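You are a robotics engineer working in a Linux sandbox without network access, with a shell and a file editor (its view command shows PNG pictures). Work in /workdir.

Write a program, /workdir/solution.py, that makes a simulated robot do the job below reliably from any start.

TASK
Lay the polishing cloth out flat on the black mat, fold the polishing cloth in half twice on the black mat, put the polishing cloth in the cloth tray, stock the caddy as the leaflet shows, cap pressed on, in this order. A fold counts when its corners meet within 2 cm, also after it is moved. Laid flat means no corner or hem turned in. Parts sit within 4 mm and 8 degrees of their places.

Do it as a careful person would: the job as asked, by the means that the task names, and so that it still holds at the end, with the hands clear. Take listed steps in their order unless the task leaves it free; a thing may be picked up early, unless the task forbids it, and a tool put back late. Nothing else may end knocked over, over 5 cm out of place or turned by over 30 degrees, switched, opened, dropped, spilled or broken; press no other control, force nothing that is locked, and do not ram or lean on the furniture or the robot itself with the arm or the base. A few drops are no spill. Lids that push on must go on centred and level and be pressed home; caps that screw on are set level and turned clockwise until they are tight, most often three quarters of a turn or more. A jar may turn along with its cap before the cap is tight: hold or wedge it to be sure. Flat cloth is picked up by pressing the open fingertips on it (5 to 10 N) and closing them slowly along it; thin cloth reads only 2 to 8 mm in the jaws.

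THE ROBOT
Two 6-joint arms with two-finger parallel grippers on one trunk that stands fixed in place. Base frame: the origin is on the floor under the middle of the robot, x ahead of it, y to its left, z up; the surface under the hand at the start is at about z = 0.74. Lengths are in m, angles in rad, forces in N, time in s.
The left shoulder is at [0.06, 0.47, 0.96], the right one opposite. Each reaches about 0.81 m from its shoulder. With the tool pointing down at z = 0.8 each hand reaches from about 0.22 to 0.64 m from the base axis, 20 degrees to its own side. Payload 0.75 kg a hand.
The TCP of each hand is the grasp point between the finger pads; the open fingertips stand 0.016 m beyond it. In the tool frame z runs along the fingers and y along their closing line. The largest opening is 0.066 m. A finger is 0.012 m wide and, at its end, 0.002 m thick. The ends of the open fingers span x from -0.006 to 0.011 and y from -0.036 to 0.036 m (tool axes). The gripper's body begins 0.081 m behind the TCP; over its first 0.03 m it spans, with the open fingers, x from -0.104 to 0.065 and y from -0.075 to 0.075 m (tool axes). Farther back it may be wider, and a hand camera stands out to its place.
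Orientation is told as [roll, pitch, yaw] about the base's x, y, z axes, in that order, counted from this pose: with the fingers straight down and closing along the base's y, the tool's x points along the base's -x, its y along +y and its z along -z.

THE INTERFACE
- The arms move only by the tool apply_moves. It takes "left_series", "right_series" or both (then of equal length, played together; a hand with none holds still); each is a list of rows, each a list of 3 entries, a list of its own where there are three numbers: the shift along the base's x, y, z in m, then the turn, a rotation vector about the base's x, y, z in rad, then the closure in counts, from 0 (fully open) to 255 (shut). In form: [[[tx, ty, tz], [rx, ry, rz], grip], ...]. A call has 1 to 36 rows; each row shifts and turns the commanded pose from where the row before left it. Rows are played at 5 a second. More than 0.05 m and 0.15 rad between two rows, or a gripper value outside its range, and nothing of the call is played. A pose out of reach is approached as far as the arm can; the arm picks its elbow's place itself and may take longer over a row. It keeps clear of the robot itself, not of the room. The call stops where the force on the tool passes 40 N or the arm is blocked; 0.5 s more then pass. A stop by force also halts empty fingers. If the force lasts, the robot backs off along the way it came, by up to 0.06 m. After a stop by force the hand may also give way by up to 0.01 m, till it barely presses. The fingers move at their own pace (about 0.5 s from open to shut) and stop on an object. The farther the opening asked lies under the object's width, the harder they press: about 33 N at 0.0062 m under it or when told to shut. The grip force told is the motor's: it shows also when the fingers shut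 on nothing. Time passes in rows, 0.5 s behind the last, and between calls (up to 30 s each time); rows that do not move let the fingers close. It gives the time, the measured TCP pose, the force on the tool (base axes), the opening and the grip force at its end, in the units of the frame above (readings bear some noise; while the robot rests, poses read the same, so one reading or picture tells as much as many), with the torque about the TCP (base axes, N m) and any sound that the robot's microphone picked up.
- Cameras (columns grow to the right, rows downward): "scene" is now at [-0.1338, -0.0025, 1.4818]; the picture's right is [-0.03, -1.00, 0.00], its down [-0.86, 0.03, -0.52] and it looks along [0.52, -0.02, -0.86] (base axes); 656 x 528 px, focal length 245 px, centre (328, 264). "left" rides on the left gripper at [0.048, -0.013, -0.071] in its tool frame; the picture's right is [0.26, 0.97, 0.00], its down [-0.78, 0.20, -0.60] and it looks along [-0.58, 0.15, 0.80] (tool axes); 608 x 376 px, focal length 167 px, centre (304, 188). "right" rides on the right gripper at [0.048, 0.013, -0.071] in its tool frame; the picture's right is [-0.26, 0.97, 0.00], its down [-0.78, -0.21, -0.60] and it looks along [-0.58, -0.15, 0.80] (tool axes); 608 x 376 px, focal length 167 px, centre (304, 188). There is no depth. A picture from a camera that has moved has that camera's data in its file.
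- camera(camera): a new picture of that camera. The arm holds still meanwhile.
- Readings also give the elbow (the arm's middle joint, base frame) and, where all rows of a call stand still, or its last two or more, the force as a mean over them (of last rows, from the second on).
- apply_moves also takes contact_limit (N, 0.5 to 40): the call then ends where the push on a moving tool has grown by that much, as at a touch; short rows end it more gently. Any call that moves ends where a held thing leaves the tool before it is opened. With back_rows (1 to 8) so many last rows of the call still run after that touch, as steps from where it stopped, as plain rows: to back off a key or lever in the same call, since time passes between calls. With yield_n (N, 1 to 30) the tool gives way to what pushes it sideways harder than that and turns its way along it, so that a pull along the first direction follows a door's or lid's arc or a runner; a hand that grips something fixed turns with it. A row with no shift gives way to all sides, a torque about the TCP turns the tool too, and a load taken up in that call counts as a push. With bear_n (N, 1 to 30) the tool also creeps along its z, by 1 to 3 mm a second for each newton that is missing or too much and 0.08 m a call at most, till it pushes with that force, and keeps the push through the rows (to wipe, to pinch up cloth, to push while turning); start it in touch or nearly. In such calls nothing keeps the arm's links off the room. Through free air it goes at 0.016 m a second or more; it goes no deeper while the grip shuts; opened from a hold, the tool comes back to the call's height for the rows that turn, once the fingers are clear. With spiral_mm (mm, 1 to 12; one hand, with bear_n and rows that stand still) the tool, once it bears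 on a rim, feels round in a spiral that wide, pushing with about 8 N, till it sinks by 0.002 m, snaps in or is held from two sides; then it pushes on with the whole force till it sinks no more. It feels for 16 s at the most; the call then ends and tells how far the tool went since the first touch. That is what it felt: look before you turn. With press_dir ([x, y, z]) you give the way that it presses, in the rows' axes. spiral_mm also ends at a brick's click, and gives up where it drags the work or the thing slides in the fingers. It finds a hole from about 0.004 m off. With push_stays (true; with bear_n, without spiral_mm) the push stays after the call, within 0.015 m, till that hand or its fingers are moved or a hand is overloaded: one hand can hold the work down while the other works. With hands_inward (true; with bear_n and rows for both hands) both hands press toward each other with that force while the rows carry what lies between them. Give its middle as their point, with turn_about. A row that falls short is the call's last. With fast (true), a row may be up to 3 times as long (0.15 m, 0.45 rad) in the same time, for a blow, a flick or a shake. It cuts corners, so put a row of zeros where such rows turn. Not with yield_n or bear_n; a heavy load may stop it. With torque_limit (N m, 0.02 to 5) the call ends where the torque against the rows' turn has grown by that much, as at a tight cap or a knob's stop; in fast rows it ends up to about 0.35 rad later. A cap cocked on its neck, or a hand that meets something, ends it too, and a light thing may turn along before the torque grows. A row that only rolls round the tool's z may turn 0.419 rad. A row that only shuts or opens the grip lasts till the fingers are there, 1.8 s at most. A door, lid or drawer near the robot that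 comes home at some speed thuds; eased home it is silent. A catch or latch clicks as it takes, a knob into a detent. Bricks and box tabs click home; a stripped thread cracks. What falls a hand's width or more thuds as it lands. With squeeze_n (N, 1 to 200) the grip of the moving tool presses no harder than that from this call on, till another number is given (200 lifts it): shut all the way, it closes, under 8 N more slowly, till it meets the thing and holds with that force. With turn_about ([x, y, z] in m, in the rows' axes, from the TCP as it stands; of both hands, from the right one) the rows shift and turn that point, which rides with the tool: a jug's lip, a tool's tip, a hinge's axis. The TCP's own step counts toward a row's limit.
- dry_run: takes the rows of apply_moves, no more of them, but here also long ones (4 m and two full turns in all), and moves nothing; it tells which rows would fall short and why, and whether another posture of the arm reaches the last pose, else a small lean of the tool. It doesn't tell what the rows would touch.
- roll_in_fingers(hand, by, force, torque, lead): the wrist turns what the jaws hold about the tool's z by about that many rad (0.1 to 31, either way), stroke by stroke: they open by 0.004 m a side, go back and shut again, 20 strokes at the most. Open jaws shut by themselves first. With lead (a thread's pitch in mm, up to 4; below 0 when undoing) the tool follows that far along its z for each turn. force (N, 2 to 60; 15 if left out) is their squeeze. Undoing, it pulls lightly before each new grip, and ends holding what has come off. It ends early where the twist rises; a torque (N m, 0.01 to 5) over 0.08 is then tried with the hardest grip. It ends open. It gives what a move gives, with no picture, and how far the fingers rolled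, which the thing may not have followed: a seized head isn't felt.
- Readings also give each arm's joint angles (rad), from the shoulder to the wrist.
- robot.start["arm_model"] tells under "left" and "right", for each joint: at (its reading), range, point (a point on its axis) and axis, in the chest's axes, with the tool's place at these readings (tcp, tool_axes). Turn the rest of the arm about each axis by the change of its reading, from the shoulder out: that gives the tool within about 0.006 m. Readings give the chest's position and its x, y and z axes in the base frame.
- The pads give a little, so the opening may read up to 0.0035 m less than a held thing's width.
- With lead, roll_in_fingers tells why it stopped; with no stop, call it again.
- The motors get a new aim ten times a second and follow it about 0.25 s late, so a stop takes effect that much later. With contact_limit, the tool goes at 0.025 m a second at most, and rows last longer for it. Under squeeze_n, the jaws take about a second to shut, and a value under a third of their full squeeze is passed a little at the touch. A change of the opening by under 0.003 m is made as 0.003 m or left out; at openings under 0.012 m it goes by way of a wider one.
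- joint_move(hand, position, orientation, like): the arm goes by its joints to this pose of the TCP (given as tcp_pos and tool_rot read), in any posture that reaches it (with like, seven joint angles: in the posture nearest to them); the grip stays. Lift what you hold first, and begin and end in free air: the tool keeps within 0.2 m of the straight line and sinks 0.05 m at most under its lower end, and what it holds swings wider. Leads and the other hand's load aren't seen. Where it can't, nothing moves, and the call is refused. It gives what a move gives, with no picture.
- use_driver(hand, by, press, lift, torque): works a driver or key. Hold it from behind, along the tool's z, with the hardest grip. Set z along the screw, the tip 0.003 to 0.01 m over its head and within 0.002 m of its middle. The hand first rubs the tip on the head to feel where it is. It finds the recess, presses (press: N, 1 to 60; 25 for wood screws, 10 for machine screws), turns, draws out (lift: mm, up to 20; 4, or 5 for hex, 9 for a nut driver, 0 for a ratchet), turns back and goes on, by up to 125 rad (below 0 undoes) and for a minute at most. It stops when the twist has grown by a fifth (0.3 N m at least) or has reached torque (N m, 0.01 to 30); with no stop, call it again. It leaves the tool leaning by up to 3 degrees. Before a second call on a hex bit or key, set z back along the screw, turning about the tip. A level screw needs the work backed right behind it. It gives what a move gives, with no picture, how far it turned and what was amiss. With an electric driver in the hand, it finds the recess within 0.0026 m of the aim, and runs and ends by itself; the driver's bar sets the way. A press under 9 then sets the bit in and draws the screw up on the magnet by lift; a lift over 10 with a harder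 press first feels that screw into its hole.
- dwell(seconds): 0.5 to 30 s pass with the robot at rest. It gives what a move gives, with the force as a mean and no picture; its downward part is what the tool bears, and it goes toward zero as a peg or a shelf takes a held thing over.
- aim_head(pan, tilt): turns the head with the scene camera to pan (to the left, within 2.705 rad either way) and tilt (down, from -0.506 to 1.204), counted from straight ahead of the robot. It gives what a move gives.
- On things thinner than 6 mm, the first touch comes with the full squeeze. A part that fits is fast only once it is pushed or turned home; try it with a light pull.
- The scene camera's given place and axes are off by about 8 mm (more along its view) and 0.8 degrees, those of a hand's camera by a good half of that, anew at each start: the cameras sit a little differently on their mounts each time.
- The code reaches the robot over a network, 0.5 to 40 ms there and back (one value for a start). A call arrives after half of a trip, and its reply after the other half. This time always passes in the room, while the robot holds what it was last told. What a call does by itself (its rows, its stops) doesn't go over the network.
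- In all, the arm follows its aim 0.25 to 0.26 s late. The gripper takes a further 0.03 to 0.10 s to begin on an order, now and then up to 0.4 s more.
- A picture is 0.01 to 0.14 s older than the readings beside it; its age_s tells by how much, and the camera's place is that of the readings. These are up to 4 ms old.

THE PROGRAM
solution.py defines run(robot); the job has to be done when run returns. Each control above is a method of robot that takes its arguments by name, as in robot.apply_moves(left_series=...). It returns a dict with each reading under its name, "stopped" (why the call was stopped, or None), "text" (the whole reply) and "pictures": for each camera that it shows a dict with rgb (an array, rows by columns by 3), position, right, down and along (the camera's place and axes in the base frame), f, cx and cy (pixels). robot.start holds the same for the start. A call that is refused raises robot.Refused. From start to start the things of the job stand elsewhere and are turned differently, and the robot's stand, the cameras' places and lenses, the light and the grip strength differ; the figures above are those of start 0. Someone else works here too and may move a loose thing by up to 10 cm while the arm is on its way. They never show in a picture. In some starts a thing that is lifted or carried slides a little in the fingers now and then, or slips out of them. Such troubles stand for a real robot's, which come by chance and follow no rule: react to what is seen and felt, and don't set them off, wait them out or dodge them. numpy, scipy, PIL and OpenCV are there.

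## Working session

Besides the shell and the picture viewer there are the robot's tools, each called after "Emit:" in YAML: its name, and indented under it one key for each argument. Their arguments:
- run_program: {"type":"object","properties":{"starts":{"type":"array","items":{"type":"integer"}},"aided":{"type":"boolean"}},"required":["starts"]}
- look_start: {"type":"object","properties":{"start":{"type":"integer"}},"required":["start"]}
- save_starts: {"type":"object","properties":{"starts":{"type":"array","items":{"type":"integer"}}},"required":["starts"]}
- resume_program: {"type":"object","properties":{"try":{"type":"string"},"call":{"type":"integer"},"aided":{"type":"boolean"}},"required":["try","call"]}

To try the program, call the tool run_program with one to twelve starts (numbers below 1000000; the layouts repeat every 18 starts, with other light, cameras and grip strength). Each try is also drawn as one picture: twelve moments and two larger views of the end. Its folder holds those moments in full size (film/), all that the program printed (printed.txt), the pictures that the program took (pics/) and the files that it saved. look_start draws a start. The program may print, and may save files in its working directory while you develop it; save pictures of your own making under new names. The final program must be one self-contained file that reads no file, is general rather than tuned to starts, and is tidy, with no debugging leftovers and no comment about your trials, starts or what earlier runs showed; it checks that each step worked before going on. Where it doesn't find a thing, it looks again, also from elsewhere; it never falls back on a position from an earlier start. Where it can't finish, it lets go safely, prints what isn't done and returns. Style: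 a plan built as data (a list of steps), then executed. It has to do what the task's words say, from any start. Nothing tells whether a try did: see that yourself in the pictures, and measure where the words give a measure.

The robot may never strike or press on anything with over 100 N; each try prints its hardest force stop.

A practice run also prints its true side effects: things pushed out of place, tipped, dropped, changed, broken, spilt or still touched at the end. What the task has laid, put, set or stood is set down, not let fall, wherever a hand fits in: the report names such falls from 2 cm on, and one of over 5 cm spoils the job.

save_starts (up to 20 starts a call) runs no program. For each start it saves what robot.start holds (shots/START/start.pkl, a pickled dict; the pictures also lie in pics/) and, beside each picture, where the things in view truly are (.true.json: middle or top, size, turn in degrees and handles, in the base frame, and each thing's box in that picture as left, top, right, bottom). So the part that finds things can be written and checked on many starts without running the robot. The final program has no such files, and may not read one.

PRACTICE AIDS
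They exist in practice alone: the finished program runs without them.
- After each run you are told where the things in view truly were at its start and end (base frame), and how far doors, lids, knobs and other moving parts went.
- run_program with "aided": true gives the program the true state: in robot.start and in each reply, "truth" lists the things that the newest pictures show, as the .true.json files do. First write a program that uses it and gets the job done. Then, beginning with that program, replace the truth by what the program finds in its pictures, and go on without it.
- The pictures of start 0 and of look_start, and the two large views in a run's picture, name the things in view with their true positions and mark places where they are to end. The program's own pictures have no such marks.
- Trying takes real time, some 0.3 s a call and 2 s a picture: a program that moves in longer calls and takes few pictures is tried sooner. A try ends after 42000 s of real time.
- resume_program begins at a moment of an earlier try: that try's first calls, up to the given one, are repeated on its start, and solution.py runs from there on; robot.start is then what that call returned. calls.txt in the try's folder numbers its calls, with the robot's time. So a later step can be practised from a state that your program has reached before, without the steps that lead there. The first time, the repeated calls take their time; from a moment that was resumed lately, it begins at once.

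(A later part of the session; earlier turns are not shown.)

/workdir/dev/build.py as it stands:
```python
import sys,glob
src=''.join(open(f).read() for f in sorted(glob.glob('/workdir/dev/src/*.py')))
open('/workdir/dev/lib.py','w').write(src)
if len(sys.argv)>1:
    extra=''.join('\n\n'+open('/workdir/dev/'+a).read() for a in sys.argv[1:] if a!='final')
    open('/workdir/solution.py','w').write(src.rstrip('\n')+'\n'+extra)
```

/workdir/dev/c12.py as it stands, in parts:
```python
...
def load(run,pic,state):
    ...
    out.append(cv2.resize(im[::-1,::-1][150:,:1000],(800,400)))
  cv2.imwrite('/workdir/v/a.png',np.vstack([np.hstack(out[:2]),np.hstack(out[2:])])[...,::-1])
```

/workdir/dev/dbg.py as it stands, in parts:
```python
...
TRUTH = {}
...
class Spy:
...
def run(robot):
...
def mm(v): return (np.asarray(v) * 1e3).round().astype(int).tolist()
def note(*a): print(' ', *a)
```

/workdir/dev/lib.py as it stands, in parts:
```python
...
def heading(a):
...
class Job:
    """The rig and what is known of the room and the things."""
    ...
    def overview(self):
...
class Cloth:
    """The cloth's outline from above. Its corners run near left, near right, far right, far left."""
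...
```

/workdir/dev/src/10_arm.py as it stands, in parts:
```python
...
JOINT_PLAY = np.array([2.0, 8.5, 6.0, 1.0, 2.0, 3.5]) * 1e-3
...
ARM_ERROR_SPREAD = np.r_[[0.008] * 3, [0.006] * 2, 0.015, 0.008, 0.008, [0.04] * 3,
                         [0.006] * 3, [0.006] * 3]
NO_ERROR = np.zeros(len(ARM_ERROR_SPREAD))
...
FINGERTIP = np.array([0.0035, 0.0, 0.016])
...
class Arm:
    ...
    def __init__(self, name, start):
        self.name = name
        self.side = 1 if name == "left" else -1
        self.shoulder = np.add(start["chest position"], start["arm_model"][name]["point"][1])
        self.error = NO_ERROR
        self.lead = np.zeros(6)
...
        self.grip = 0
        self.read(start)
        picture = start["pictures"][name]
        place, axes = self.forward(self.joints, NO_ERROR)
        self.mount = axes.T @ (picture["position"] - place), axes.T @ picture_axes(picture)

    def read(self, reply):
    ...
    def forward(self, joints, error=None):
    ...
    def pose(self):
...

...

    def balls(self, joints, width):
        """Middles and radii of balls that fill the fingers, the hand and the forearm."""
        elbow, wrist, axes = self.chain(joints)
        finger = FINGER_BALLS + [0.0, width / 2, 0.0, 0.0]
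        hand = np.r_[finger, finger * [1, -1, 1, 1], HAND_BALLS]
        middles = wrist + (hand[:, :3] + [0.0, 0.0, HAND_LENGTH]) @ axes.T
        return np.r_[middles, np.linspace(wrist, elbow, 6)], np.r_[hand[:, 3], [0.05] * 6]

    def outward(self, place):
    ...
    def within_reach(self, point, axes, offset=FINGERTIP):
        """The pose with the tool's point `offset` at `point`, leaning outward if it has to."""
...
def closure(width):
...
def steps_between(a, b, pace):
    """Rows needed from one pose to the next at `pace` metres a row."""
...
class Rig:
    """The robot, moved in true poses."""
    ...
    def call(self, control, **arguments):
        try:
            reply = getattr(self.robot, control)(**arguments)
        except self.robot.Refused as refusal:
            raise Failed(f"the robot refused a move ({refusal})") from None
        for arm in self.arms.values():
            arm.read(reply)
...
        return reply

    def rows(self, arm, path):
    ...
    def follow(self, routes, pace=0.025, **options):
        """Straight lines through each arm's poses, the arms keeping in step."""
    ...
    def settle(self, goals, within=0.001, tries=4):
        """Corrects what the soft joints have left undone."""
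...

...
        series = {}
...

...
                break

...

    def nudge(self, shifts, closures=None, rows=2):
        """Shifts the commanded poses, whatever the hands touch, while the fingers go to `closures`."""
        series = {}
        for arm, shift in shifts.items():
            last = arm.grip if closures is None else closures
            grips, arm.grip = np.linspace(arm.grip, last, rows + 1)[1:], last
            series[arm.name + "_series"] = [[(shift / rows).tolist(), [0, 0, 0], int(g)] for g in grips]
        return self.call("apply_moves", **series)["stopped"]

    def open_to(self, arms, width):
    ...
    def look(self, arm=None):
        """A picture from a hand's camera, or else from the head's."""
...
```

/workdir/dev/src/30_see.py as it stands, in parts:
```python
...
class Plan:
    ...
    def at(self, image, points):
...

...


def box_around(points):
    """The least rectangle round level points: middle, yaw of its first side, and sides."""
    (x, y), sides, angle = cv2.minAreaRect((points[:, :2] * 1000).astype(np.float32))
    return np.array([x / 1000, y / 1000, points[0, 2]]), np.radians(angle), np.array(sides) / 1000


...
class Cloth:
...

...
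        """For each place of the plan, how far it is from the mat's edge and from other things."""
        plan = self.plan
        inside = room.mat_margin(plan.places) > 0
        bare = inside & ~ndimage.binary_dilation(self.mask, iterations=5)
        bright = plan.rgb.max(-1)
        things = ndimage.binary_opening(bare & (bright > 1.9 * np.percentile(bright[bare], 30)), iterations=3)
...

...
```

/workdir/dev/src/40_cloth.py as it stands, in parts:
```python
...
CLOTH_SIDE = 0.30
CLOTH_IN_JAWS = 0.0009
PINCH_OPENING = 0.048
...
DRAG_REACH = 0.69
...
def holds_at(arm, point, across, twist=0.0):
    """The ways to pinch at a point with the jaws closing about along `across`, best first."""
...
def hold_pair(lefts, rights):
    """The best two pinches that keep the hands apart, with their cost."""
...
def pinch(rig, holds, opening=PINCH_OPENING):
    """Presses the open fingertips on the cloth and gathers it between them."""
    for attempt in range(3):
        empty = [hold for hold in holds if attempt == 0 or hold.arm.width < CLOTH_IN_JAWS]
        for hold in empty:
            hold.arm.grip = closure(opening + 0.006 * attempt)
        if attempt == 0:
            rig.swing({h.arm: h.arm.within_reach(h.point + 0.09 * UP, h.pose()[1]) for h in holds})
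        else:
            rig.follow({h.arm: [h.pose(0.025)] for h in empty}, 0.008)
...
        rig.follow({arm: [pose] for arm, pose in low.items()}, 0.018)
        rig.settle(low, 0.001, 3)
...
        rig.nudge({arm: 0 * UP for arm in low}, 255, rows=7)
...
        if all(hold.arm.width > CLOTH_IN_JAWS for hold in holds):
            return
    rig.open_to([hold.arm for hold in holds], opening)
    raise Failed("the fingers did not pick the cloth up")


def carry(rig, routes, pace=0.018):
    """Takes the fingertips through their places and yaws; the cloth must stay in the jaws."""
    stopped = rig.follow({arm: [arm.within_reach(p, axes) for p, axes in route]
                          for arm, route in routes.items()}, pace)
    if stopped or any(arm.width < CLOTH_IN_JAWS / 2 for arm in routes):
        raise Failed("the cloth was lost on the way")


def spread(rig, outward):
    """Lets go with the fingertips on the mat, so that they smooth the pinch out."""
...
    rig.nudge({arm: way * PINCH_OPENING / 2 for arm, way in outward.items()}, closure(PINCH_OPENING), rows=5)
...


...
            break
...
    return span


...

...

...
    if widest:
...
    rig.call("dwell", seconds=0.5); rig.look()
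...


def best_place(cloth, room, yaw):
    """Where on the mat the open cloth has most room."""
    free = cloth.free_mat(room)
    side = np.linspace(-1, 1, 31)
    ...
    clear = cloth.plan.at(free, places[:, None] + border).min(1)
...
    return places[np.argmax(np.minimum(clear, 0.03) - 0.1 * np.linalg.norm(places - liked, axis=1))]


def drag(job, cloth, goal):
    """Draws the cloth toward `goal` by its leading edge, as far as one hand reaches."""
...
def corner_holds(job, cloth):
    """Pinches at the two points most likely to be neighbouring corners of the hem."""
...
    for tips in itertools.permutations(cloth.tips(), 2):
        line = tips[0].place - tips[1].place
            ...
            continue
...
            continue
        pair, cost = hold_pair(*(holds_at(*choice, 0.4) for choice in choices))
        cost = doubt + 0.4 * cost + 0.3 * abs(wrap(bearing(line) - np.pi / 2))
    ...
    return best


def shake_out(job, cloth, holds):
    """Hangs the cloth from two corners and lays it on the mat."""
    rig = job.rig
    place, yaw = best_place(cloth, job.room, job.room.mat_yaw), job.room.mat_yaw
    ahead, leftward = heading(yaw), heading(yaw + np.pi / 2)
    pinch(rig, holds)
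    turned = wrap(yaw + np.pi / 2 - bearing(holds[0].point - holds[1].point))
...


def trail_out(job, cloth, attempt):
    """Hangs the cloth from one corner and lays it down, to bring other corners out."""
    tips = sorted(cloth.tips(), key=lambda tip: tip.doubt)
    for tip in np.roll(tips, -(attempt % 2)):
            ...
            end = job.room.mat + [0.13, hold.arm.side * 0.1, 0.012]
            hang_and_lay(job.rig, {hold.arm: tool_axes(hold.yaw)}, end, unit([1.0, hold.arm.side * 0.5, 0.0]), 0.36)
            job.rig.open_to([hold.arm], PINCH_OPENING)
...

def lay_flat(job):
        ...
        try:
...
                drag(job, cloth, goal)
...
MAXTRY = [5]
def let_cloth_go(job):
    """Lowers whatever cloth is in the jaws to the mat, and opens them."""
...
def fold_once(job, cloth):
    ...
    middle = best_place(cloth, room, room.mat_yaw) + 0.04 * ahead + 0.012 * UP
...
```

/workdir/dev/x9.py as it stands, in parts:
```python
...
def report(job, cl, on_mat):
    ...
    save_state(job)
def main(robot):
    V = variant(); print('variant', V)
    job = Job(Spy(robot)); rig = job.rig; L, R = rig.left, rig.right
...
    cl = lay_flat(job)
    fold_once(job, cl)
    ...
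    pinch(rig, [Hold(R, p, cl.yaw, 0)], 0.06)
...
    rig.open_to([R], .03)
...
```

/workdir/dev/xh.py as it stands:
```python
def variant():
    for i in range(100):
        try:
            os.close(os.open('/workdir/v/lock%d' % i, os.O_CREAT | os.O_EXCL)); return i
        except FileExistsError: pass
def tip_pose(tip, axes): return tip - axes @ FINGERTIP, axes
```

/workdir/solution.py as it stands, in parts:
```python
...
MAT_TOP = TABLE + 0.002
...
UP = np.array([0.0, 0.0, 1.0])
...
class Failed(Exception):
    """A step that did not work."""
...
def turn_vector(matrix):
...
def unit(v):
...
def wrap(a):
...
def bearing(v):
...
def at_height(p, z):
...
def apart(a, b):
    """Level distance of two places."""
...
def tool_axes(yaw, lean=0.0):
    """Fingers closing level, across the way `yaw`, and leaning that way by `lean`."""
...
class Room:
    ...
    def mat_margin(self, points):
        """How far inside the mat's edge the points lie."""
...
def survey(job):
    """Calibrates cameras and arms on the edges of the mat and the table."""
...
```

```bash
cd /workdir
python3 - <<'E'
p='/workdir/dev/src/10_arm.py';s=open(p).read()
s=s.replace('''ARM_ERROR_SPREAD =''','''JOINT_STIFFNESS = np.array([90.0, 205.0, 265.0, 45.0, 105.0, 20.0])
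ARM_ERROR_SPREAD =''',1)
s=s.replace('''        self.lead = np.zeros(6)
        self.grip = 0
''','''        self.lead = np.zeros(6)
        self.push = np.zeros(6)
        self.grip = 0
''')
s=s.replace('''    def balls(self, joints, width):''','''    def give(self, force, offset):
        """How far the soft joints give when the tool's point `offset` pushes with `force`."""
        poses = [self.forward(self.joints + d) for d in np.r_[np.zeros((1, 6)), 1e-5 * np.eye(6)]]
        points = np.array([place + axes @ offset for place, axes in poses])
        return (points[1:] - points[0]) @ force / 1e-5 / JOINT_STIFFNESS

    def balls(self, joints, width):''')
s=s.replace('''        for arm in self.arms.values():
            arm.read(reply)
        return reply
''','''        for arm in self.arms.values():
            arm.read(reply)
            if reply["stopped"]:
                arm.push, arm.lead = np.zeros(6), np.zeros(6)
        return reply
''')
s=s.replace('''    def nudge(self, shifts,''','''    def bear(self, forces, offset=FINGERTIP):
        """Aims the joints so far beyond where they are that the tools push straight, without drift."""
        series = {}
        for arm, force in forces.items():
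            push = arm.give(force, offset)
            old, new = (arm.forward(arm.joints + q, NO_ERROR) for q in (arm.push, push))
            count = int(np.ceil(steps_between(old, new, 0.006))) + 1
            row = [((new[0] - old[0]) / count).tolist(), (turn_vector(new[1] @ old[1].T) / count).tolist(), arm.grip]
            series[arm], arm.push = [row] * count, push
        length = max(map(len, series.values())) + 2
        return self.call("apply_moves", **{
            arm.name + "_series": rows + [[[0, 0, 0], [0, 0, 0], arm.grip]] * (length - len(rows))
            for arm, rows in series.items()})["stopped"]

    def press(self, arms, force, offset=FINGERTIP):
        """Comes down from just above a surface till each tool bears on it with about `force`."""
        asked = dict.fromkeys(arms, 0.0)
        missing = dict.fromkeys(arms, force + 2.0)
        for _ in range(6):
            asked = {arm: asked[arm] + missing[arm] for arm in missing}
            if self.bear({arm: -value * UP for arm, value in asked.items()}, offset):
                raise Failed("a hand struck something")
            missing = {arm: force - arm.force[2] for arm in asked if abs(force - arm.force[2]) > 0.2 * force}
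            if not missing:
                break

    def ease(self, arms):
        self.bear({arm: np.zeros(3) for arm in arms})

    def nudge(self, shifts,''')
open(p,'w').write(s)

p='/workdir/dev/src/40_cloth.py';s=open(p).read()
a=s.index('        low = {hold.arm: hold.pose(0.008)');b=s.index('        if all(hold.arm.width')
s=s[:a]+'''        low = {hold.arm: hold.pose(0.007) for hold in empty}
        rig.follow({arm: [pose] for arm, pose in low.items()}, 0.018)
        rig.settle(low, 0.001, 3)
        rig.press(low, PINCH_FORCE[0] + 2 * attempt)
        before = [(h.arm.name[0], mm(h.arm.tip - h.point), round(float(h.arm.force[2])), round(float(np.degrees(h.arm.pose[1][2, 1])), 1)) for h in empty]
        rig.nudge({arm: 0 * UP for arm in low}, 255, rows=7)
        note('pinch', *[f'{b} w{h.arm.width * 1e3:.1f}' for b, h in zip(before, empty)])
        rig.ease(low)
'''+s[b:]
s=s.replace('PINCH_PRESS = 0.009','PINCH_FORCE = [8.0]')
a=s.index('def spread(');b=s.index('def best_place')
s=s[:a]+'''def spread(rig, outward):
    """Lets go with the fingertips on the mat, so that they smooth the pinch out."""
    rig.press(outward, 5.0)
    rig.nudge({arm: way * PINCH_OPENING / 2 for arm, way in outward.items()}, closure(PINCH_OPENING), rows=5)
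    rig.ease(outward)


def tauten(rig, most):
    """Parts the hands till the cloth between them is taut; gives their span."""
    span = apart(rig.left.tip, rig.right.tip)
    while span < most:
        line = unit(at_height(rig.left.tip - rig.right.tip, 0.0))
        carry(rig, {arm: [(arm.tip + arm.side * 0.007 * line, arm.pose[1])] for arm in rig.arms.values()})
        before, span = span, apart(rig.left.tip, rig.right.tip)
        if span < before + 0.005:
            break
    note('span', round(span, 3), rig.left.force.round(0), rig.right.force.round(0))
    return span


def hang_and_lay(rig, axes, end, way, length, widest=0.0):
    """Lifts the cloth till it hangs free, then draws it down along `way`, so that the middle of
    the hands comes to `end`. Two hands keep it taut."""
    def stations(point, span):
        return {arm: (point + arm.side * span / 2 * np.cross(UP, way), axes[arm]) for arm in axes}

    def go(route, pace):
        carry(rig, {arm: [station[arm] for station in route] for arm in axes}, pace)

    span = max(apart(rig.left.tip, rig.right.tip), 0.185) if widest else 0.0
    start = at_height(end - (length + 0.025) * way, MAT_TOP + length + 0.03)
    raised = {arm: (at_height(arm.tip, MAT_TOP + 0.07), arm.pose[1]) for arm in axes}
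    go([raised, stations(start, span)], 0.018)
    if widest:
        span = tauten(rig, widest)
    rig.call("dwell", seconds=0.5); rig.look()
    go([stations(point, span) for point in (start - 0.02 * UP, end - 0.008 * way + 0.014 * UP, end)], 0.015)


'''+s[b:]
a=s.index('    ends = {}\n    for hold in holds:');b=s.index('def trail_out')
s=s[:a]+'''    axes = {hold.arm: tool_axes(yaw + np.round(wrap(hold.yaw + turned - yaw) / np.pi) * np.pi) for hold in holds}
    hang_and_lay(rig, axes, place + (CLOTH_SIDE / 2 - 0.013) * ahead + 0.008 * UP, ahead, CLOTH_SIDE - 0.013, 0.27)
    spread(rig, {arm: arm.side * leftward for arm in axes})


'''+s[b:]
s=s.replace("hang_and_lay(job.rig, {hold.arm: (end, tool_axes(hold.yaw))}, unit","hang_and_lay(job.rig, {hold.arm: tool_axes(hold.yaw)}, end, unit")
a=s.index('    span = apart(holds[0].point, holds[1].point)')
s=s[:a]+'''    axes = {arm: tool_axes(bearing(-arm.side * leftward), 0.35) for arm in rig.arms.values()}
    hang_and_lay(rig, axes, middle, ahead, CLOTH_SIDE / 2 - PINCH_OPENING / 2, 0.265)
    rig.open_to(axes, 0.03)
'''
s=s.replace('''        if any(point[0] < job.room.near + 0.03 for _, point, _ in choices):
            continue
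''','''        if min(cloth.plan.at(free, [point for _, point, _ in choices])) < 0.02:
            continue
''')
s=s.replace('''    best, least = None, np.inf
    for tips in''','''    best, least, free = None, np.inf, cloth.free_mat(job.room, 0.03)
    for tips in''')
s=s.replace("if cloth.is_flat or apart(cloth.middle, goal) > 0.16:","if cloth.is_flat or apart(cloth.middle, goal) > 0.08:")
s=s.replace("liked = room.mat + [-0.015, 0.01, 0.0]","liked = room.mat + [-0.03, 0.0, 0.0]")
s=s.replace("rig.open_to([hold.arm for hold in holds], opening)\n    raise","rig.open_to([hold.arm for hold in holds], opening)\n    raise")
open(p,'w').write(s)
p='/workdir/dev/src/30_see.py';s=open(p).read()
s=s.replace("def free_mat(self, room):","def free_mat(self, room, beyond=0.0):").replace('''        return ndimage.distance_transform_edt(inside & ~things) * plan.step''','''        things |= ndimage.binary_opening(~inside & ~self.mask & is_white(plan.rgb), iterations=3)
        return ndimage.distance_transform_edt((room.mat_margin(plan.places) > -beyond) & ~things) * plan.step''')
s=s.replace('''def box_around(points):''','''def is_white(c):
    return (c[..., 2] > 0.55 * c[..., 0]) & (c[..., 1] < 1.08 * c[..., 0]) & (c[..., 1] > 0.78 * c[..., 0]) & (c[..., 1] > 95)


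def box_around(points):''')
open(p,'w').write(s)
p='/workdir/dev/x9.py';s=open(p).read()
s=s.replace("hang_and_lay(rig, {R: (np.array([p[0], job.room.mat[1] - .1, MAT_TOP + .016]), tool_axes(0))}, -np.eye(3)[1], 0.12)","hang_and_lay(rig, {R: tool_axes(0)}, np.array([p[0], job.room.mat[1] - .1, MAT_TOP + .016]), -np.eye(3)[1], 0.12)")
s=s.replace("    survey(job)\n","    survey(job); MAXTRY[0] = 6\n")
open(p,'w').write(s)
E
grep -n "SPAN" dev/src/40_cloth.py; python3 dev/build.py dbg.py xh.py x9.py; rm -f v/lock*; python3 -c "import ast;ast.parse(open('/workdir/solution.py').read())"; python3 -m pyflakes solution.py 2>/dev/null | head
```

```text
(no output)
```

Emit:
run_program:
  starts: [2,3,6,9,12]
  aided: true

```text
start 2: the program ran to its end; ended at 324 s after 168 calls; force stops 0; side effects: ck caddy is still touched; lens cloth is still touched; picture: runs/015_start2/film.png
truly, at the start (base frame, m): polishing cloth middle [0.363, 0.294, 0.754], its own corners [[0.311, 0.366, 0.741], [0.277, 0.201, 0.745], [0.458, 0.208, 0.755], [0.456, 0.375, 0.741]], 37% lying open; black mat top [0.455, -0.05, 0.742], turned -90.0 degrees; cloth tray top [0.396, -0.436, 0.744], turned -90.0 degrees; cleaning caddy middle [0.557, 0.181, 0.757], turned -103.0 degrees; dropper bottle middle [0.67, -0.318, 0.78], turned 177.0 degrees; dust blower middle [0.609, -0.573, 0.797], turned 76.0 degrees; swab tube middle [0.404, -0.581, 0.78], turned -71.0 degrees; dropper cap middle [0.636, -0.372, 0.75], turned -178.0 degrees; cloth tray middle [0.396, -0.436, 0.752], turned -90.0 degrees
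truly, at the end (base frame, m): polishing cloth middle [0.503, -0.088, 0.746], its own corners [[0.548, 0.068, 0.743], [0.559, -0.212, 0.745], [0.452, -0.235, 0.743], [0.428, 0.053, 0.743]], 61% lying open; black mat top [0.455, -0.05, 0.742], turned -90.0 degrees; cloth tray top [0.396, -0.436, 0.744], turned -90.0 degrees; cleaning caddy middle [0.558, 0.183, 0.757], turned -103.0 degrees; dropper bottle middle [0.67, -0.318, 0.78], turned 177.0 degrees; dust blower middle [0.609, -0.573, 0.797], turned 76.0 degrees; swab tube middle [0.404, -0.581, 0.78], turned -71.0 degrees; dropper cap middle [0.636, -0.372, 0.75], turned -178.0 degrees; leaflet middle [0.783, 0.201, 0.873], turned -84.0 degrees; cloth tray middle [0.396, -0.436, 0.752], turned -90.0 degrees
variant 0
look 37 no 0 open 0.37 0.78 edges [145, 169, 181, 168] 0.0330
  pinch ('l', [-3, 1, 3], 9, -0.4) w3.8
look 52 no 0 open 0.72 0.772 edges [238, 216, 253, 294] 0.0638
  pinch ('r', [-3, -1, 3], 6, 0.5) w2.4
look 74 no 0 open 0.72 0.77 edges [245, 217, 247, 297] 0.0631
  pinch ('l', [0, -1, 5], 9, -0.2) w7.0 ('r', [-1, 0, 3], 9, -0.0) w5.9
  span 0.232 [  2. -12.   2.] [2. 9. 0.]
look 96 no 1 open 0.92 0.759 edges [264, 301, 227, 291] 0.0792
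  pinch ('l', [-1, 4, 3], 6, 0.4) w6.6 ('r', [0, -2, 4], 9, -0.3) w8.0
  span 0.23 [  2. -12.   2.] [ 2. 10.  2.]
look 122 no 1 open 0.75 0.76 edges [143, 287, 177, 295] 0.0658
   [call 131 stopped: stopped in row 5 (right hand): the held thing left the tool; the commanded pose is now the measured one]
  pinch ('l', [-1, 2, 2], 11, 0.1) w12.9 ('r', [-3, -2, 3], 8, -0.3) w15.0
  span 0.217 [  2. -13.   2.] [ 2. 11.  2.]
look 148 no 1 open 0.76 0.759 edges [190, 299, 166, 285] 0.0669
  pinch ('l', [-2, 3, 2], 9, 0.1) w6.6 ('r', [-3, 0, 4], 8, -0.0) w2.4
  span 0.228 [  3. -11.   2.] [3. 8. 1.]
ERR Failed('the cloth does not lie flat') ['main:1121', 'lay_flat:1012']

start 3: the program ran to its end; ended at 193 s after 117 calls; force stops 0; side effects: none; picture: runs/015_start3/film.png
truly, at the start (base frame, m): polishing cloth middle [0.396, 0.272, 0.743], its own corners [[0.224, 0.409, 0.741], [0.261, 0.109, 0.743], [0.56, 0.15, 0.751], [0.527, 0.436, 0.741]], 100% lying open; black mat top [0.455, -0.05, 0.742], turned -90.0 degrees; cloth tray top [0.388, -0.415, 0.744], turned -90.0 degrees; cleaning caddy middle [0.555, 0.283, 0.756], turned -100.0 degrees; dropper bottle middle [0.709, -0.347, 0.78], turned -117.0 degrees; dust blower middle [0.411, -0.589, 0.797], turned 131.0 degrees; swab tube middle [0.656, -0.523, 0.78], turned -160.0 degrees; dropper cap middle [0.55, -0.29, 0.75], turned 29.0 degrees; cloth tray middle [0.388, -0.415, 0.752], turned -90.0 degrees
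truly, at the end (base frame, m): polishing cloth middle [0.384, -0.099, 0.752], its own corners [[0.286, -0.037, 0.743], [0.302, -0.058, 0.743], [0.32, -0.039, 0.743], [0.304, -0.039, 0.743]], 27% lying open; black mat top [0.455, -0.05, 0.742], turned -90.0 degrees; cloth tray top [0.388, -0.415, 0.744], turned -90.0 degrees; cleaning caddy middle [0.555, 0.283, 0.756], turned -100.0 degrees; dropper bottle middle [0.709, -0.347, 0.78], turned -117.0 degrees; dust blower middle [0.411, -0.589, 0.797], turned 131.0 degrees; swab tube middle [0.656, -0.523, 0.78], turned -160.0 degrees; dropper cap middle [0.55, -0.29, 0.75], turned 29.0 degrees; cloth tray middle [0.388, -0.415, 0.752], turned -90.0 degrees
variant 2
look 37 no 0 open 1.0 0.779 edges [304, 302, 302, 288] 0.0920
  pinch ('r', [1, 2, 8], 7, -0.0) w2.1
look 54 no 1 open 0.98 0.762 edges [304, 302, 265, 301] 0.0848
  pinch ('l', [-4, -1, 4], 9, -0.3) w2.3 ('r', [-1, 0, 4], 6, -0.1) w1.9
  span 0.219 [  2. -15.   1.] [ 2. 13.  0.]
look 80 flat 1 open 1.0 0.749 edges [304, 301, 296, 292] 0.0884
  pinch ('l', [-2, 1, 5], 8, 0.1) w2.3 ('r', [-1, -1, 6], 6, 0.0) w2.5
  span 0.266 [ 2. -8. -1.] [1. 8. 0.]
fold1 99 0.52 0.757 [[9, 1, -1], [15, -9, 0]]
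   [162, 310] -0.0
  pinch ('r', [-1, 0, 4], 9, 0.1) w4.0
fold2 117 0.27 0.777 [[16, -21, 0], [34, -2, 0], [18, 19, 0], [18, -2, 0], [2, 19, 0], [-16, 0, 0]]
   [175, 160]

start 6: the program ran to its end; ended at 335 s after 195 calls; force stops 0; side effects: lens cloth is still touched; picture: runs/015_start6/film.png
truly, at the start (base frame, m): polishing cloth middle [0.333, 0.284, 0.739], its own corners [[0.195, 0.444, 0.712], [0.194, 0.141, 0.707], [0.476, 0.131, 0.744], [0.481, 0.433, 0.741]], 100% lying open; black mat top [0.455, -0.05, 0.742], turned -90.0 degrees; cloth tray top [0.365, -0.395, 0.744], turned -90.0 degrees; cleaning caddy middle [0.591, 0.314, 0.756], turned 40.0 degrees; dropper bottle middle [0.611, -0.399, 0.78], turned -141.0 degrees; dust blower middle [0.501, -0.579, 0.797], turned -57.0 degrees; swab tube middle [0.602, -0.299, 0.78], turned -66.0 degrees; dropper cap middle [0.647, -0.464, 0.75], turned -48.0 degrees; cloth tray middle [0.365, -0.395, 0.752], turned -90.0 degrees
truly, at the end (base frame, m): polishing cloth middle [0.295, 0.071, 0.757], its own corners [[0.296, 0.082, 0.764], [0.219, 0.017, 0.744], [0.272, 0.094, 0.743], [0.284, 0.149, 0.743]], 24% lying open; black mat top [0.455, -0.05, 0.742], turned -90.0 degrees; cloth tray top [0.365, -0.395, 0.744], turned -90.0 degrees; cleaning caddy middle [0.591, 0.314, 0.756], turned 40.0 degrees; dropper bottle middle [0.611, -0.399, 0.78], turned -141.0 degrees; dust blower middle [0.501, -0.579, 0.797], turned -57.0 degrees; swab tube middle [0.602, -0.299, 0.78], turned -66.0 degrees; dropper cap middle [0.647, -0.464, 0.75], turned -48.0 degrees; cloth tray middle [0.365, -0.395, 0.752], turned -90.0 degrees
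variant 4
look 37 no 0 open 1.0 0.744 edges [288, 303, 285, 302] 0.0790
  pinch ('r', [0, -2, 7], 8, -0.2) w2.7
look 56 no 0 open 1.0 0.753 edges [304, 303, 290, 302] 0.0890
   [call 64 stopped: stopped in row 5 (right hand): the held thing left the tool; the commanded pose is now the measured one]
  pinch ('l', [-6, 4, 2], 7, 0.8) w14.4 ('r', [-1, -3, 4], 8, -0.6) w13.3
  pinch ('l', [-3, 4, 2], 11, 0.4) w2.3
  span 0.266 [  2. -16.   1.] [ 3. 15.  2.]
   [call 84 stopped: stopped in row 32 (left hand): the held thing left the tool; the commanded pose is now the measured one]
Laying the cloth out again: the cloth was lost on the way
look 89 no 1 open 0.85 0.758 edges [175, 275, 219, 302] 0.0746
  pinch ('l', [-2, 3, 2], 9, 0.8) w0.0 ('r', [0, -1, 3], 10, -0.1) w2.3
  pinch ('l', [-3, 2, 2], 10, 0.1) w1.6
  span 0.251 [  2. -15.   1.] [ 1. 15.  2.]
look 130 no 1 open 0.76 0.758 edges [185, 290, 147, 288] 0.0647
   [call 141 stopped: stopped in row 6 (left hand): the held thing left the tool; the commanded pose is now the measured one]
  pinch ('l', [-2, 4, 3], 7, 0.3) w7.0 ('r', [1, 1, 4], 11, 0.2) w5.5
  span 0.215 [  2. -10.   1.] [3. 8. 2.]
look 156 no 1 open 0.74 0.758 edges [182, 281, 126, 294] 0.0656
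  pinch ('l', [-3, 3, 2], 8, 0.6) w5.9 ('r', [-1, -3, 4], 9, -0.4) w5.9
  span 0.22 [  1. -14.   2.] [ 2. 12.  2.]
look 179 no 1 open 0.76 0.757 edges [185, 297, 161, 284] 0.0650
   [call 188 stopped: stopped in row 6 (right hand): the held thing left the tool; the commanded pose is now the measured one]
  pinch ('l', [-2, 0, 3], 8, 0.2) w11.3 ('r', [0, -2, 4], 9, -0.3) w10.1
   [call 193 stopped: stopped in row 1 (right hand): the held thing left the tool; the commanded pose is now the measured one]
Laying the cloth out again: the cloth was lost on the way
ERR Failed('the cloth does not lie flat') ['main:1121', 'lay_flat:1012']

start 9: the program ran to its end; ended at 327 s after 182 calls; force stops 0; side effects: lens cloth is still touched; picture: runs/015_start9/film.png
truly, at the start (base frame, m): polishing cloth middle [0.35, 0.335, 0.74], its own corners [[0.223, 0.517, 0.741], [0.19, 0.22, 0.706], [0.468, 0.161, 0.743], [0.521, 0.458, 0.741]], 100% lying open; black mat top [0.455, -0.05, 0.742], turned -90.0 degrees; cloth tray top [0.394, -0.402, 0.744], turned -95.0 degrees; cleaning caddy middle [0.578, 0.24, 0.756], turned -138.0 degrees; dropper bottle middle [0.579, -0.333, 0.78], turned -178.0 degrees; dust blower middle [0.579, -0.467, 0.797], turned 62.0 degrees; swab tube middle [0.652, -0.556, 0.78], turned -134.0 degrees; dropper cap middle [0.582, -0.547, 0.75], turned -125.0 degrees; cloth tray middle [0.394, -0.402, 0.752], turned -95.0 degrees
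truly, at the end (base frame, m): polishing cloth middle [0.467, -0.059, 0.745], its own corners [[0.352, 0.09, 0.743], [0.388, -0.204, 0.743], [0.531, -0.197, 0.751], [0.526, 0.084, 0.744]], 76% lying open; black mat top [0.455, -0.05, 0.742], turned -90.0 degrees; cloth tray top [0.394, -0.402, 0.744], turned -95.0 degrees; cleaning caddy middle [0.578, 0.24, 0.756], turned -138.0 degrees; dropper bottle middle [0.579, -0.333, 0.78], turned -178.0 degrees; swab tube middle [0.652, -0.556, 0.78], turned -134.0 degrees; leaflet middle [0.813, 0.086, 0.873], turned -88.0 degrees; cloth tray middle [0.394, -0.402, 0.752], turned -95.0 degrees
variant 3
look 37 no 0 open 1.0 0.743 edges [304, 301, 287, 302] 0.0860
  pinch ('l', [-2, 2, 2], 8, -0.5) w2.3
look 55 no 0 open 0.92 0.771 edges [245, 302, 288, 302] 0.0809
  pinch ('r', [-2, -2, 4], 7, 0.2) w2.5
look 74 no 1 open 0.98 0.761 edges [304, 304, 268, 296] 0.0853
  pinch ('l', [-4, 2, 3], 8, 0.4) w6.9 ('r', [0, -1, 4], 9, -0.2) w5.0
   [call 84 stopped: stopped in row 3 (left hand): the held thing left the tool; the commanded pose is now the measured one]
  pinch ('l', [-3, 3, 2], 11, 0.3) w1.7
  span 0.255 [  1. -13.   2.] [ 2. 12.  1.]
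look 108 no 1 open 0.77 0.76 edges [133, 281, 230, 299] 0.0685
  pinch ('l', [-1, 2, 2], 5, -0.0) w0.0 ('r', [0, -3, 4], 9, -0.2) w2.3
  pinch ('l', [-1, 2, 2], 9, -0.0) w2.1
  span 0.232 [  3. -13.   2.] [ 2. 11.  1.]
look 140 no 1 open 0.78 0.759 edges [203, 292, 154, 288] 0.0680
  pinch ('l', [-1, 0, 4], 8, -0.2) w5.5 ('r', [0, 1, 5], 8, 0.3) w8.2
  span 0.221 [  2. -13.   1.] [ 2. 11.  1.]
look 164 no 1 open 0.82 0.756 edges [206, 253, 164, 286] 0.0726
   [call 172 stopped: stopped in row 6 (right hand): the held thing left the tool; the commanded pose is now the measured one]
  pinch ('l', [-2, 1, 5], 8, -0.6) w5.7 ('r', [-2, -1, 4], 8, -0.3) w8.6
  span 0.214 [ 2. -8.  1.] [1. 7. 1.]
ERR Failed('the cloth does not lie flat') ['main:1121', 'lay_flat:1012']

start 12: the program ran to its end; ended at 342 s after 178 calls; force stops 0; side effects: lens cloth is still touched; picture: runs/015_start12/film.png
truly, at the start (base frame, m): polishing cloth middle [0.349, 0.283, 0.74], its own corners [[0.189, 0.424, 0.716], [0.208, 0.123, 0.741], [0.51, 0.147, 0.742], [0.481, 0.448, 0.741]], 100% lying open; black mat top [0.455, -0.1, 0.742], turned -90.0 degrees; cloth tray top [0.368, -0.452, 0.744], turned -88.0 degrees; cleaning caddy middle [0.593, 0.322, 0.756], turned -171.0 degrees; dropper bottle middle [0.646, -0.459, 0.78], turned 123.0 degrees; dust blower middle [0.528, -0.578, 0.797], turned 176.0 degrees; swab tube middle [0.45, -0.627, 0.78], turned -31.0 degrees; cloth tray middle [0.368, -0.452, 0.752], turned -88.0 degrees
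truly, at the end (base frame, m): polishing cloth middle [0.487, -0.078, 0.745], its own corners [[0.534, 0.063, 0.753], [0.535, -0.211, 0.747], [0.353, -0.216, 0.743], [0.373, 0.074, 0.751]], 74% lying open; black mat top [0.455, -0.1, 0.742], turned -90.0 degrees; cloth tray top [0.368, -0.452, 0.744], turned -88.0 degrees; cleaning caddy middle [0.593, 0.322, 0.756], turned -171.0 degrees; dropper bottle middle [0.646, -0.459, 0.78], turned 123.0 degrees; dust blower middle [0.528, -0.578, 0.797], turned 176.0 degrees; swab tube middle [0.45, -0.627, 0.78], turned -31.0 degrees; leaflet middle [0.828, 0.015, 0.873], turned -98.0 degrees; cloth tray middle [0.368, -0.452, 0.752], turned -88.0 degrees
variant 1
look 37 no 0 open 1.0 0.744 edges [294, 303, 303, 302] 0.0849
  pinch ('r', [0, -2, 7], 9, -0.2) w5.5
look 54 no 1 open 0.97 0.765 edges [304, 302, 263, 302] 0.0849
  pinch ('l', [-1, 3, 2], 8, 0.7) w2.0 ('r', [-5, -7, 3], 9, -1.1) w0.0
  pinch ('r', [-2, -4, 3], 8, -0.6) w5.3
  span 0.234 [  2. -12.   2.] [2. 9. 2.]
look 86 no 1 open 0.89 0.76 edges [239, 272, 203, 301] 0.0790
  pinch ('l', [-3, 4, 2], 8, 0.5) w1.5 ('r', [-3, -4, 3], 9, -0.2) w6.7
  span 0.251 [  2. -16.   2.] [ 2. 14.  1.]
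look 111 no 1 open 0.74 0.762 edges [185, 265, 165, 280] 0.0638
  pinch ('l', [-5, 3, 2], 10, 0.6) w7.8 ('r', [-4, -2, 3], 8, -0.4) w5.7
  span 0.216 [  3. -11.   2.] [1. 7. 1.]
look 134 no 1 open 0.74 0.763 edges [171, 259, 172, 287] 0.0648
  pinch ('l', [-1, 0, 1], 9, -0.3) w5.6 ('r', [-5, -4, 3], 7, -0.6) w6.4
  span 0.219 [  3. -15.   2.] [ 2. 13.  1.]
look 159 no 1 open 0.77 0.758 edges [179, 264, 206, 286] 0.0671
   [call 168 stopped: stopped in row 5 (left hand): the held thing left the tool; the commanded pose is now the measured one]
  pinch ('l', [-1, 2, 2], 9, 0.4) w12.9 ('r', [-2, -4, 3], 8, -0.2) w12.7
  span 0.216 [  3. -10.   2.] [1. 6. 1.]
ERR Failed('the cloth does not lie flat') ['main:1121', 'lay_flat:1012']
```

```bash
cd /workdir
cat > dev/zoom.py <<'E'
import sys,glob,cv2,numpy as np,os,json
# zoom.py run first last [cols]: scene pictures cropped to the mat
d=sys.argv[1];lo,hi=int(sys.argv[2]),int(sys.argv[3]);cols=int(sys.argv[4]) if len(sys.argv)>4 else 4
fs=[f for r in d.split(',') for f in sorted(glob.glob(f'/workdir/runs/{r}/pics/*.png'),key=lambda f:int(os.path.basename(f).split('_')[0])) if lo<=int(os.path.basename(f).split('_')[0])<=hi]
ims=[];W,H=420,330
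for f in fs:
    im=cv2.imread(f)
    if 'scene' in f:
        j=json.load(open(f[:-3]+'json'));s=j['f']/245
        c=np.array([0.42,-0.07,0.8])-j['position'];z=c@j['along'];u=int(328+j['f']*(c@j['right'])/z);v=int(264+j['f']*(c@j['down'])/z)
        w,h=int(76*s),int(60*s);im=im[max(v-h,0):v+h,max(u-w,0):u+w]
    else: im=np.ascontiguousarray(im[::-1,::-1][:,64:544])
    im=cv2.resize(im,(W,H),interpolation=cv2.INTER_CUBIC)
    cv2.putText(im,f.split('/')[3][9:]+':'+os.path.basename(f)[:5],(4,16),0,0.5,(0,0,255),2);ims.append(im)
while len(ims)%cols: ims.append(np.zeros((H,W,3),np.uint8))
cv2.imwrite('/workdir/v/a.png',np.vstack([np.hstack(ims[i:i+cols]) for i in range(0,len(ims),cols)]));print(len(fs))
E
python3 dev/zoom.py 015_start12,015_start2 55 150
```

```text
11
```

View /workdir/v/a.png

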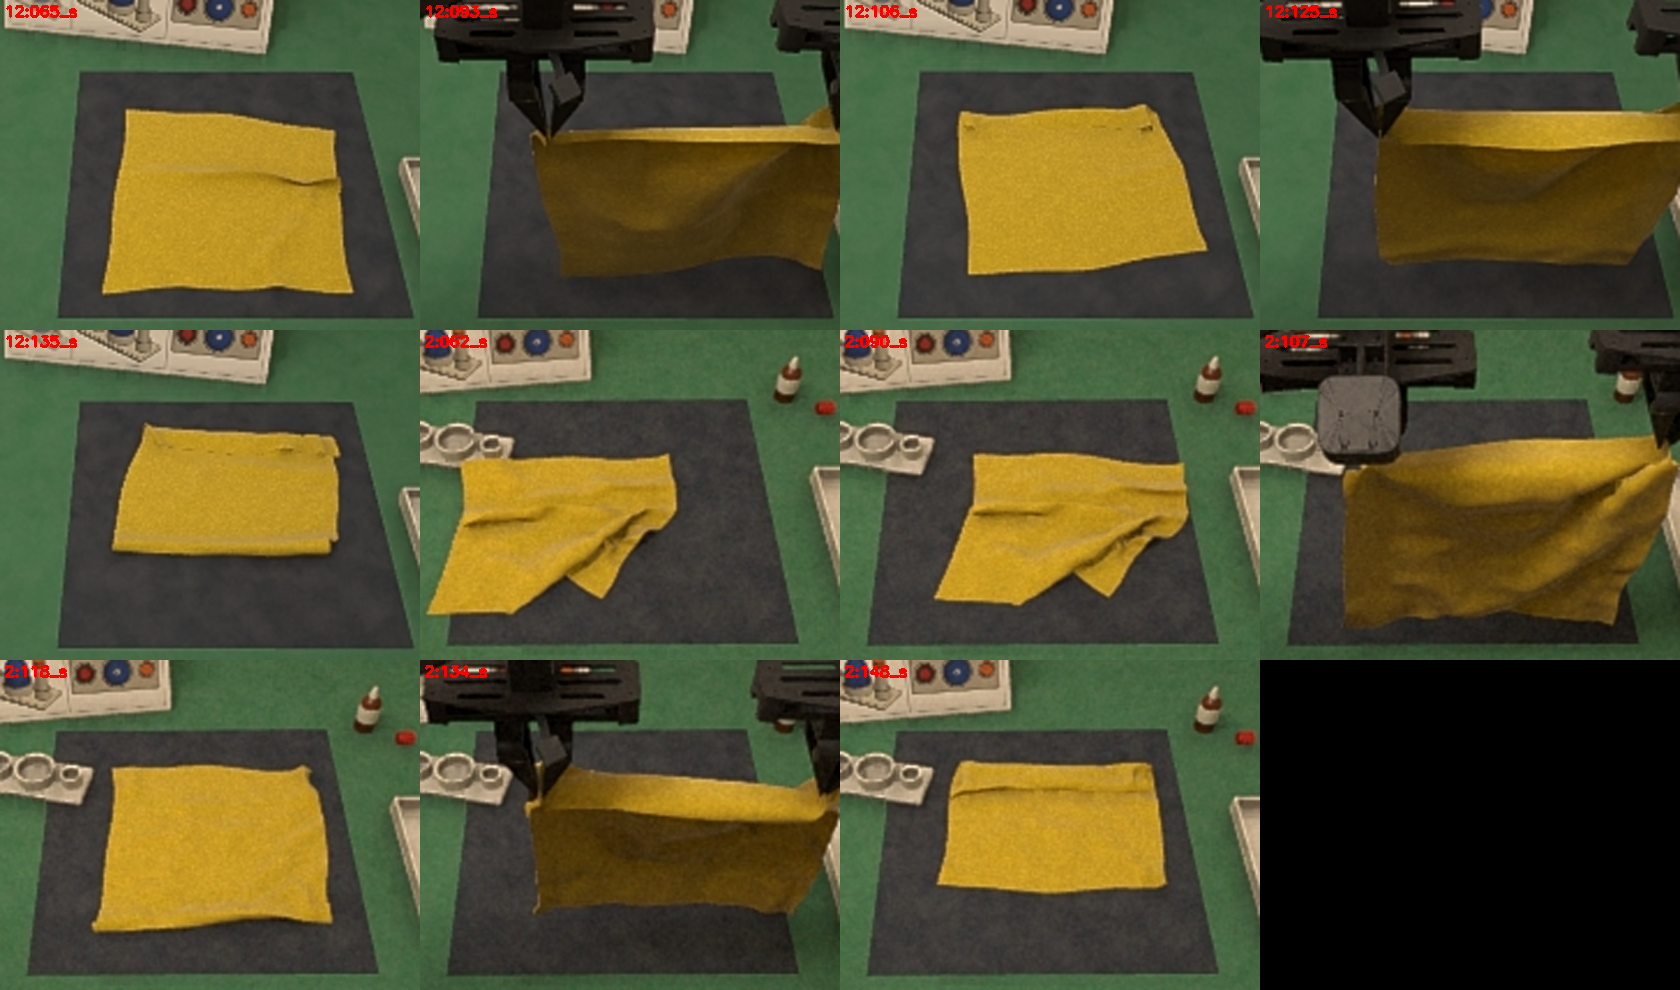

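```bash
cd /workdir
python3 - <<'E'
p='/workdir/dev/src/40_cloth.py';s=open(p).read()
a=s.index('def carry(');b=s.index('def spread(')
s=s[:a]+'''def carry(rig, routes, pace=0.018):
    """Takes the fingertips through their places and axes; the cloth must stay in the jaws."""
    for station in zip(*routes.values()):
        goals = {arm: [arm.within_reach(*pose)] for arm, pose in zip(routes, station)}
        for _ in range(3):
            stopped = rig.follow(goals, pace)
            if any(arm.width < CLOTH_IN_JAWS / 2 for arm in routes):
                raise Failed("the cloth slipped out of the fingers")
            if not stopped:
                break
            if "left the tool" not in stopped:
                raise Failed("a hand struck something")


'''+s[b:]
s=s.replace('''        rig.nudge({arm: 0 * UP for arm in low}, 255, rows=7)
        note('pinch', *[f'{b} w{h.arm.width * 1e3:.1f}' for b, h in zip(before, empty)])
        rig.ease(low)
''','''        rig.nudge({arm: 0 * UP for arm in low}, 255, rows=7)
        rig.ease(low)
        note('pinch', *[f'{b} w{h.arm.width * 1e3:.1f}' for b, h in zip(before, empty)])
''')
a=s.index('def tauten(');b=s.index('def best_place')
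s=s[:a]+'''def tauten(rig, most):
    """Parts the hands till the cloth between them is taut; gives their span."""
    span = apart(rig.left.tip, rig.right.tip)
    while span < most:
        line = unit(at_height(rig.left.tip - rig.right.tip, 0.0))
        carry(rig, {arm: [(arm.tip + arm.side * 0.005 * line, arm.pose[1])] for arm in rig.arms.values()})
        before, span = span, apart(rig.left.tip, rig.right.tip)
        if span < before + 0.003 or (rig.right.force - rig.left.force) @ line > 2 * 6.0:
            break
    note('span', round(span, 3), round((rig.right.force - rig.left.force)[1] / 2))
    return span


def hang_and_lay(rig, axes, end, way, length, widest=0.0):
    """Lifts the cloth till it hangs free, then draws it down along `way`, so that the middle of
    the hands comes to `end`. Two hands keep it taut."""
    def stations(point, span):
        line = np.cross(UP, way) * np.sign(way[0])
        return {arm: (point + arm.side * span / 2 * line, axes[arm]) for arm in axes}

    def go(route, pace):
        carry(rig, {arm: [station[arm] for station in route] for arm in axes}, pace)

    span = max(apart(rig.left.tip, rig.right.tip), 0.185) if widest else 0.0
    start = at_height(end - (length + 0.025) * way, MAT_TOP + length + 0.04)
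    go([{arm: (at_height(arm.tip, start[2]), arm.pose[1]) for arm in axes}, stations(start, span)], 0.02)
    if widest:
        span = tauten(rig, widest)
    rig.call("dwell", seconds=0.5); peek(rig)
    go([stations(point, span) for point in (start - 0.02 * UP, end - 0.008 * way + 0.014 * UP)], 0.015); peek(rig)
    go([stations(end, span)], 0.015)


'''+s[b:]
a=s.index('def shake_out(');b=s.index('def trail_out')
s=s[:a]+'''def shake_out(job, cloth, holds):
    """Hangs the cloth from two corners and lays it on the mat, the held hem leading."""
    rig = job.rig
    place, yaw = best_place(cloth, job.room, job.room.mat_yaw), job.room.mat_yaw
    line = holds[0].point - holds[1].point
    way = heading(yaw) * np.sign(np.cross(line, cloth.middle - holds[1].point)[2])
    pinch(rig, holds)
    turned = wrap(yaw + np.pi / 2 - bearing(line))
    axes = {hold.arm: tool_axes(hold.yaw + turned) for hold in holds}
    hang_and_lay(rig, axes, place + (CLOTH_SIDE / 2 - 0.008) * way + 0.008 * UP, way, CLOTH_SIDE - 0.008, 0.27)
    across = {arm: at_height(axes[arm][:, 1], 0.0) for arm in axes}
    spread(rig, {arm: a * np.sign(a @ (arm.tip - place)) for arm, a in across.items()})


'''+s[b:]
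open(p,'w').write(s)
E
cat >> dev/dbg.py <<'E'
PEEK = [False]
def peek(rig):
    if PEEK[0]:
        rig.look(); print('   corners', [mm(np.array(c) - [0, 0, .742]) for c in TRUTH['polishing cloth']['own_corners']])
E
cat > dev/x10.py <<'E'
exec(open('/workdir/dev/x9.py').read().split('def main')[0])
def main(robot):
    V = variant(); print('variant', V)
    job = Job(Spy(robot)); rig = job.rig; L, R = rig.left, rig.right
    survey(job); PEEK[0] = True
    cl = Cloth(job.overview(), job.room); drag(job, cl, best_place(cl, job.room, 0))
    for k in range(3):
        cl = Cloth(job.overview(), job.room); report(job, cl, 0)
        ids, s = ((3, 2), 1) if k % 2 == 0 else ((0, 1), -1)
        tips = cl.tips(); ch = []
        for arm, i in zip((L, R), ids):
            t = min(tips, key=lambda t: apart(t.place, cl.corners[i])); along, other = sorted(t.ways, key=lambda w: w[1] * arm.side)
            if V % 3 == 1: d = unit(along + other); ch.append((arm, at_height(t.place + .029 * d, MAT_TOP), d))
            else: ch.append((arm, at_height(t.place + .027 * along + [.005, 0, .013][V % 3] * other, MAT_TOP), along))
        holds, _ = hold_pair(*(holds_at(*c) for c in ch))
        try: shake_out(job, cl, holds)
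        except Failed as e: print(e); let_cloth_go(job)
    cl = Cloth(job.overview(), job.room); report(job, cl, 0)
E
python3 dev/build.py dbg.py xh.py x10.py; rm -f v/lock*
```

```text
(no output)
```

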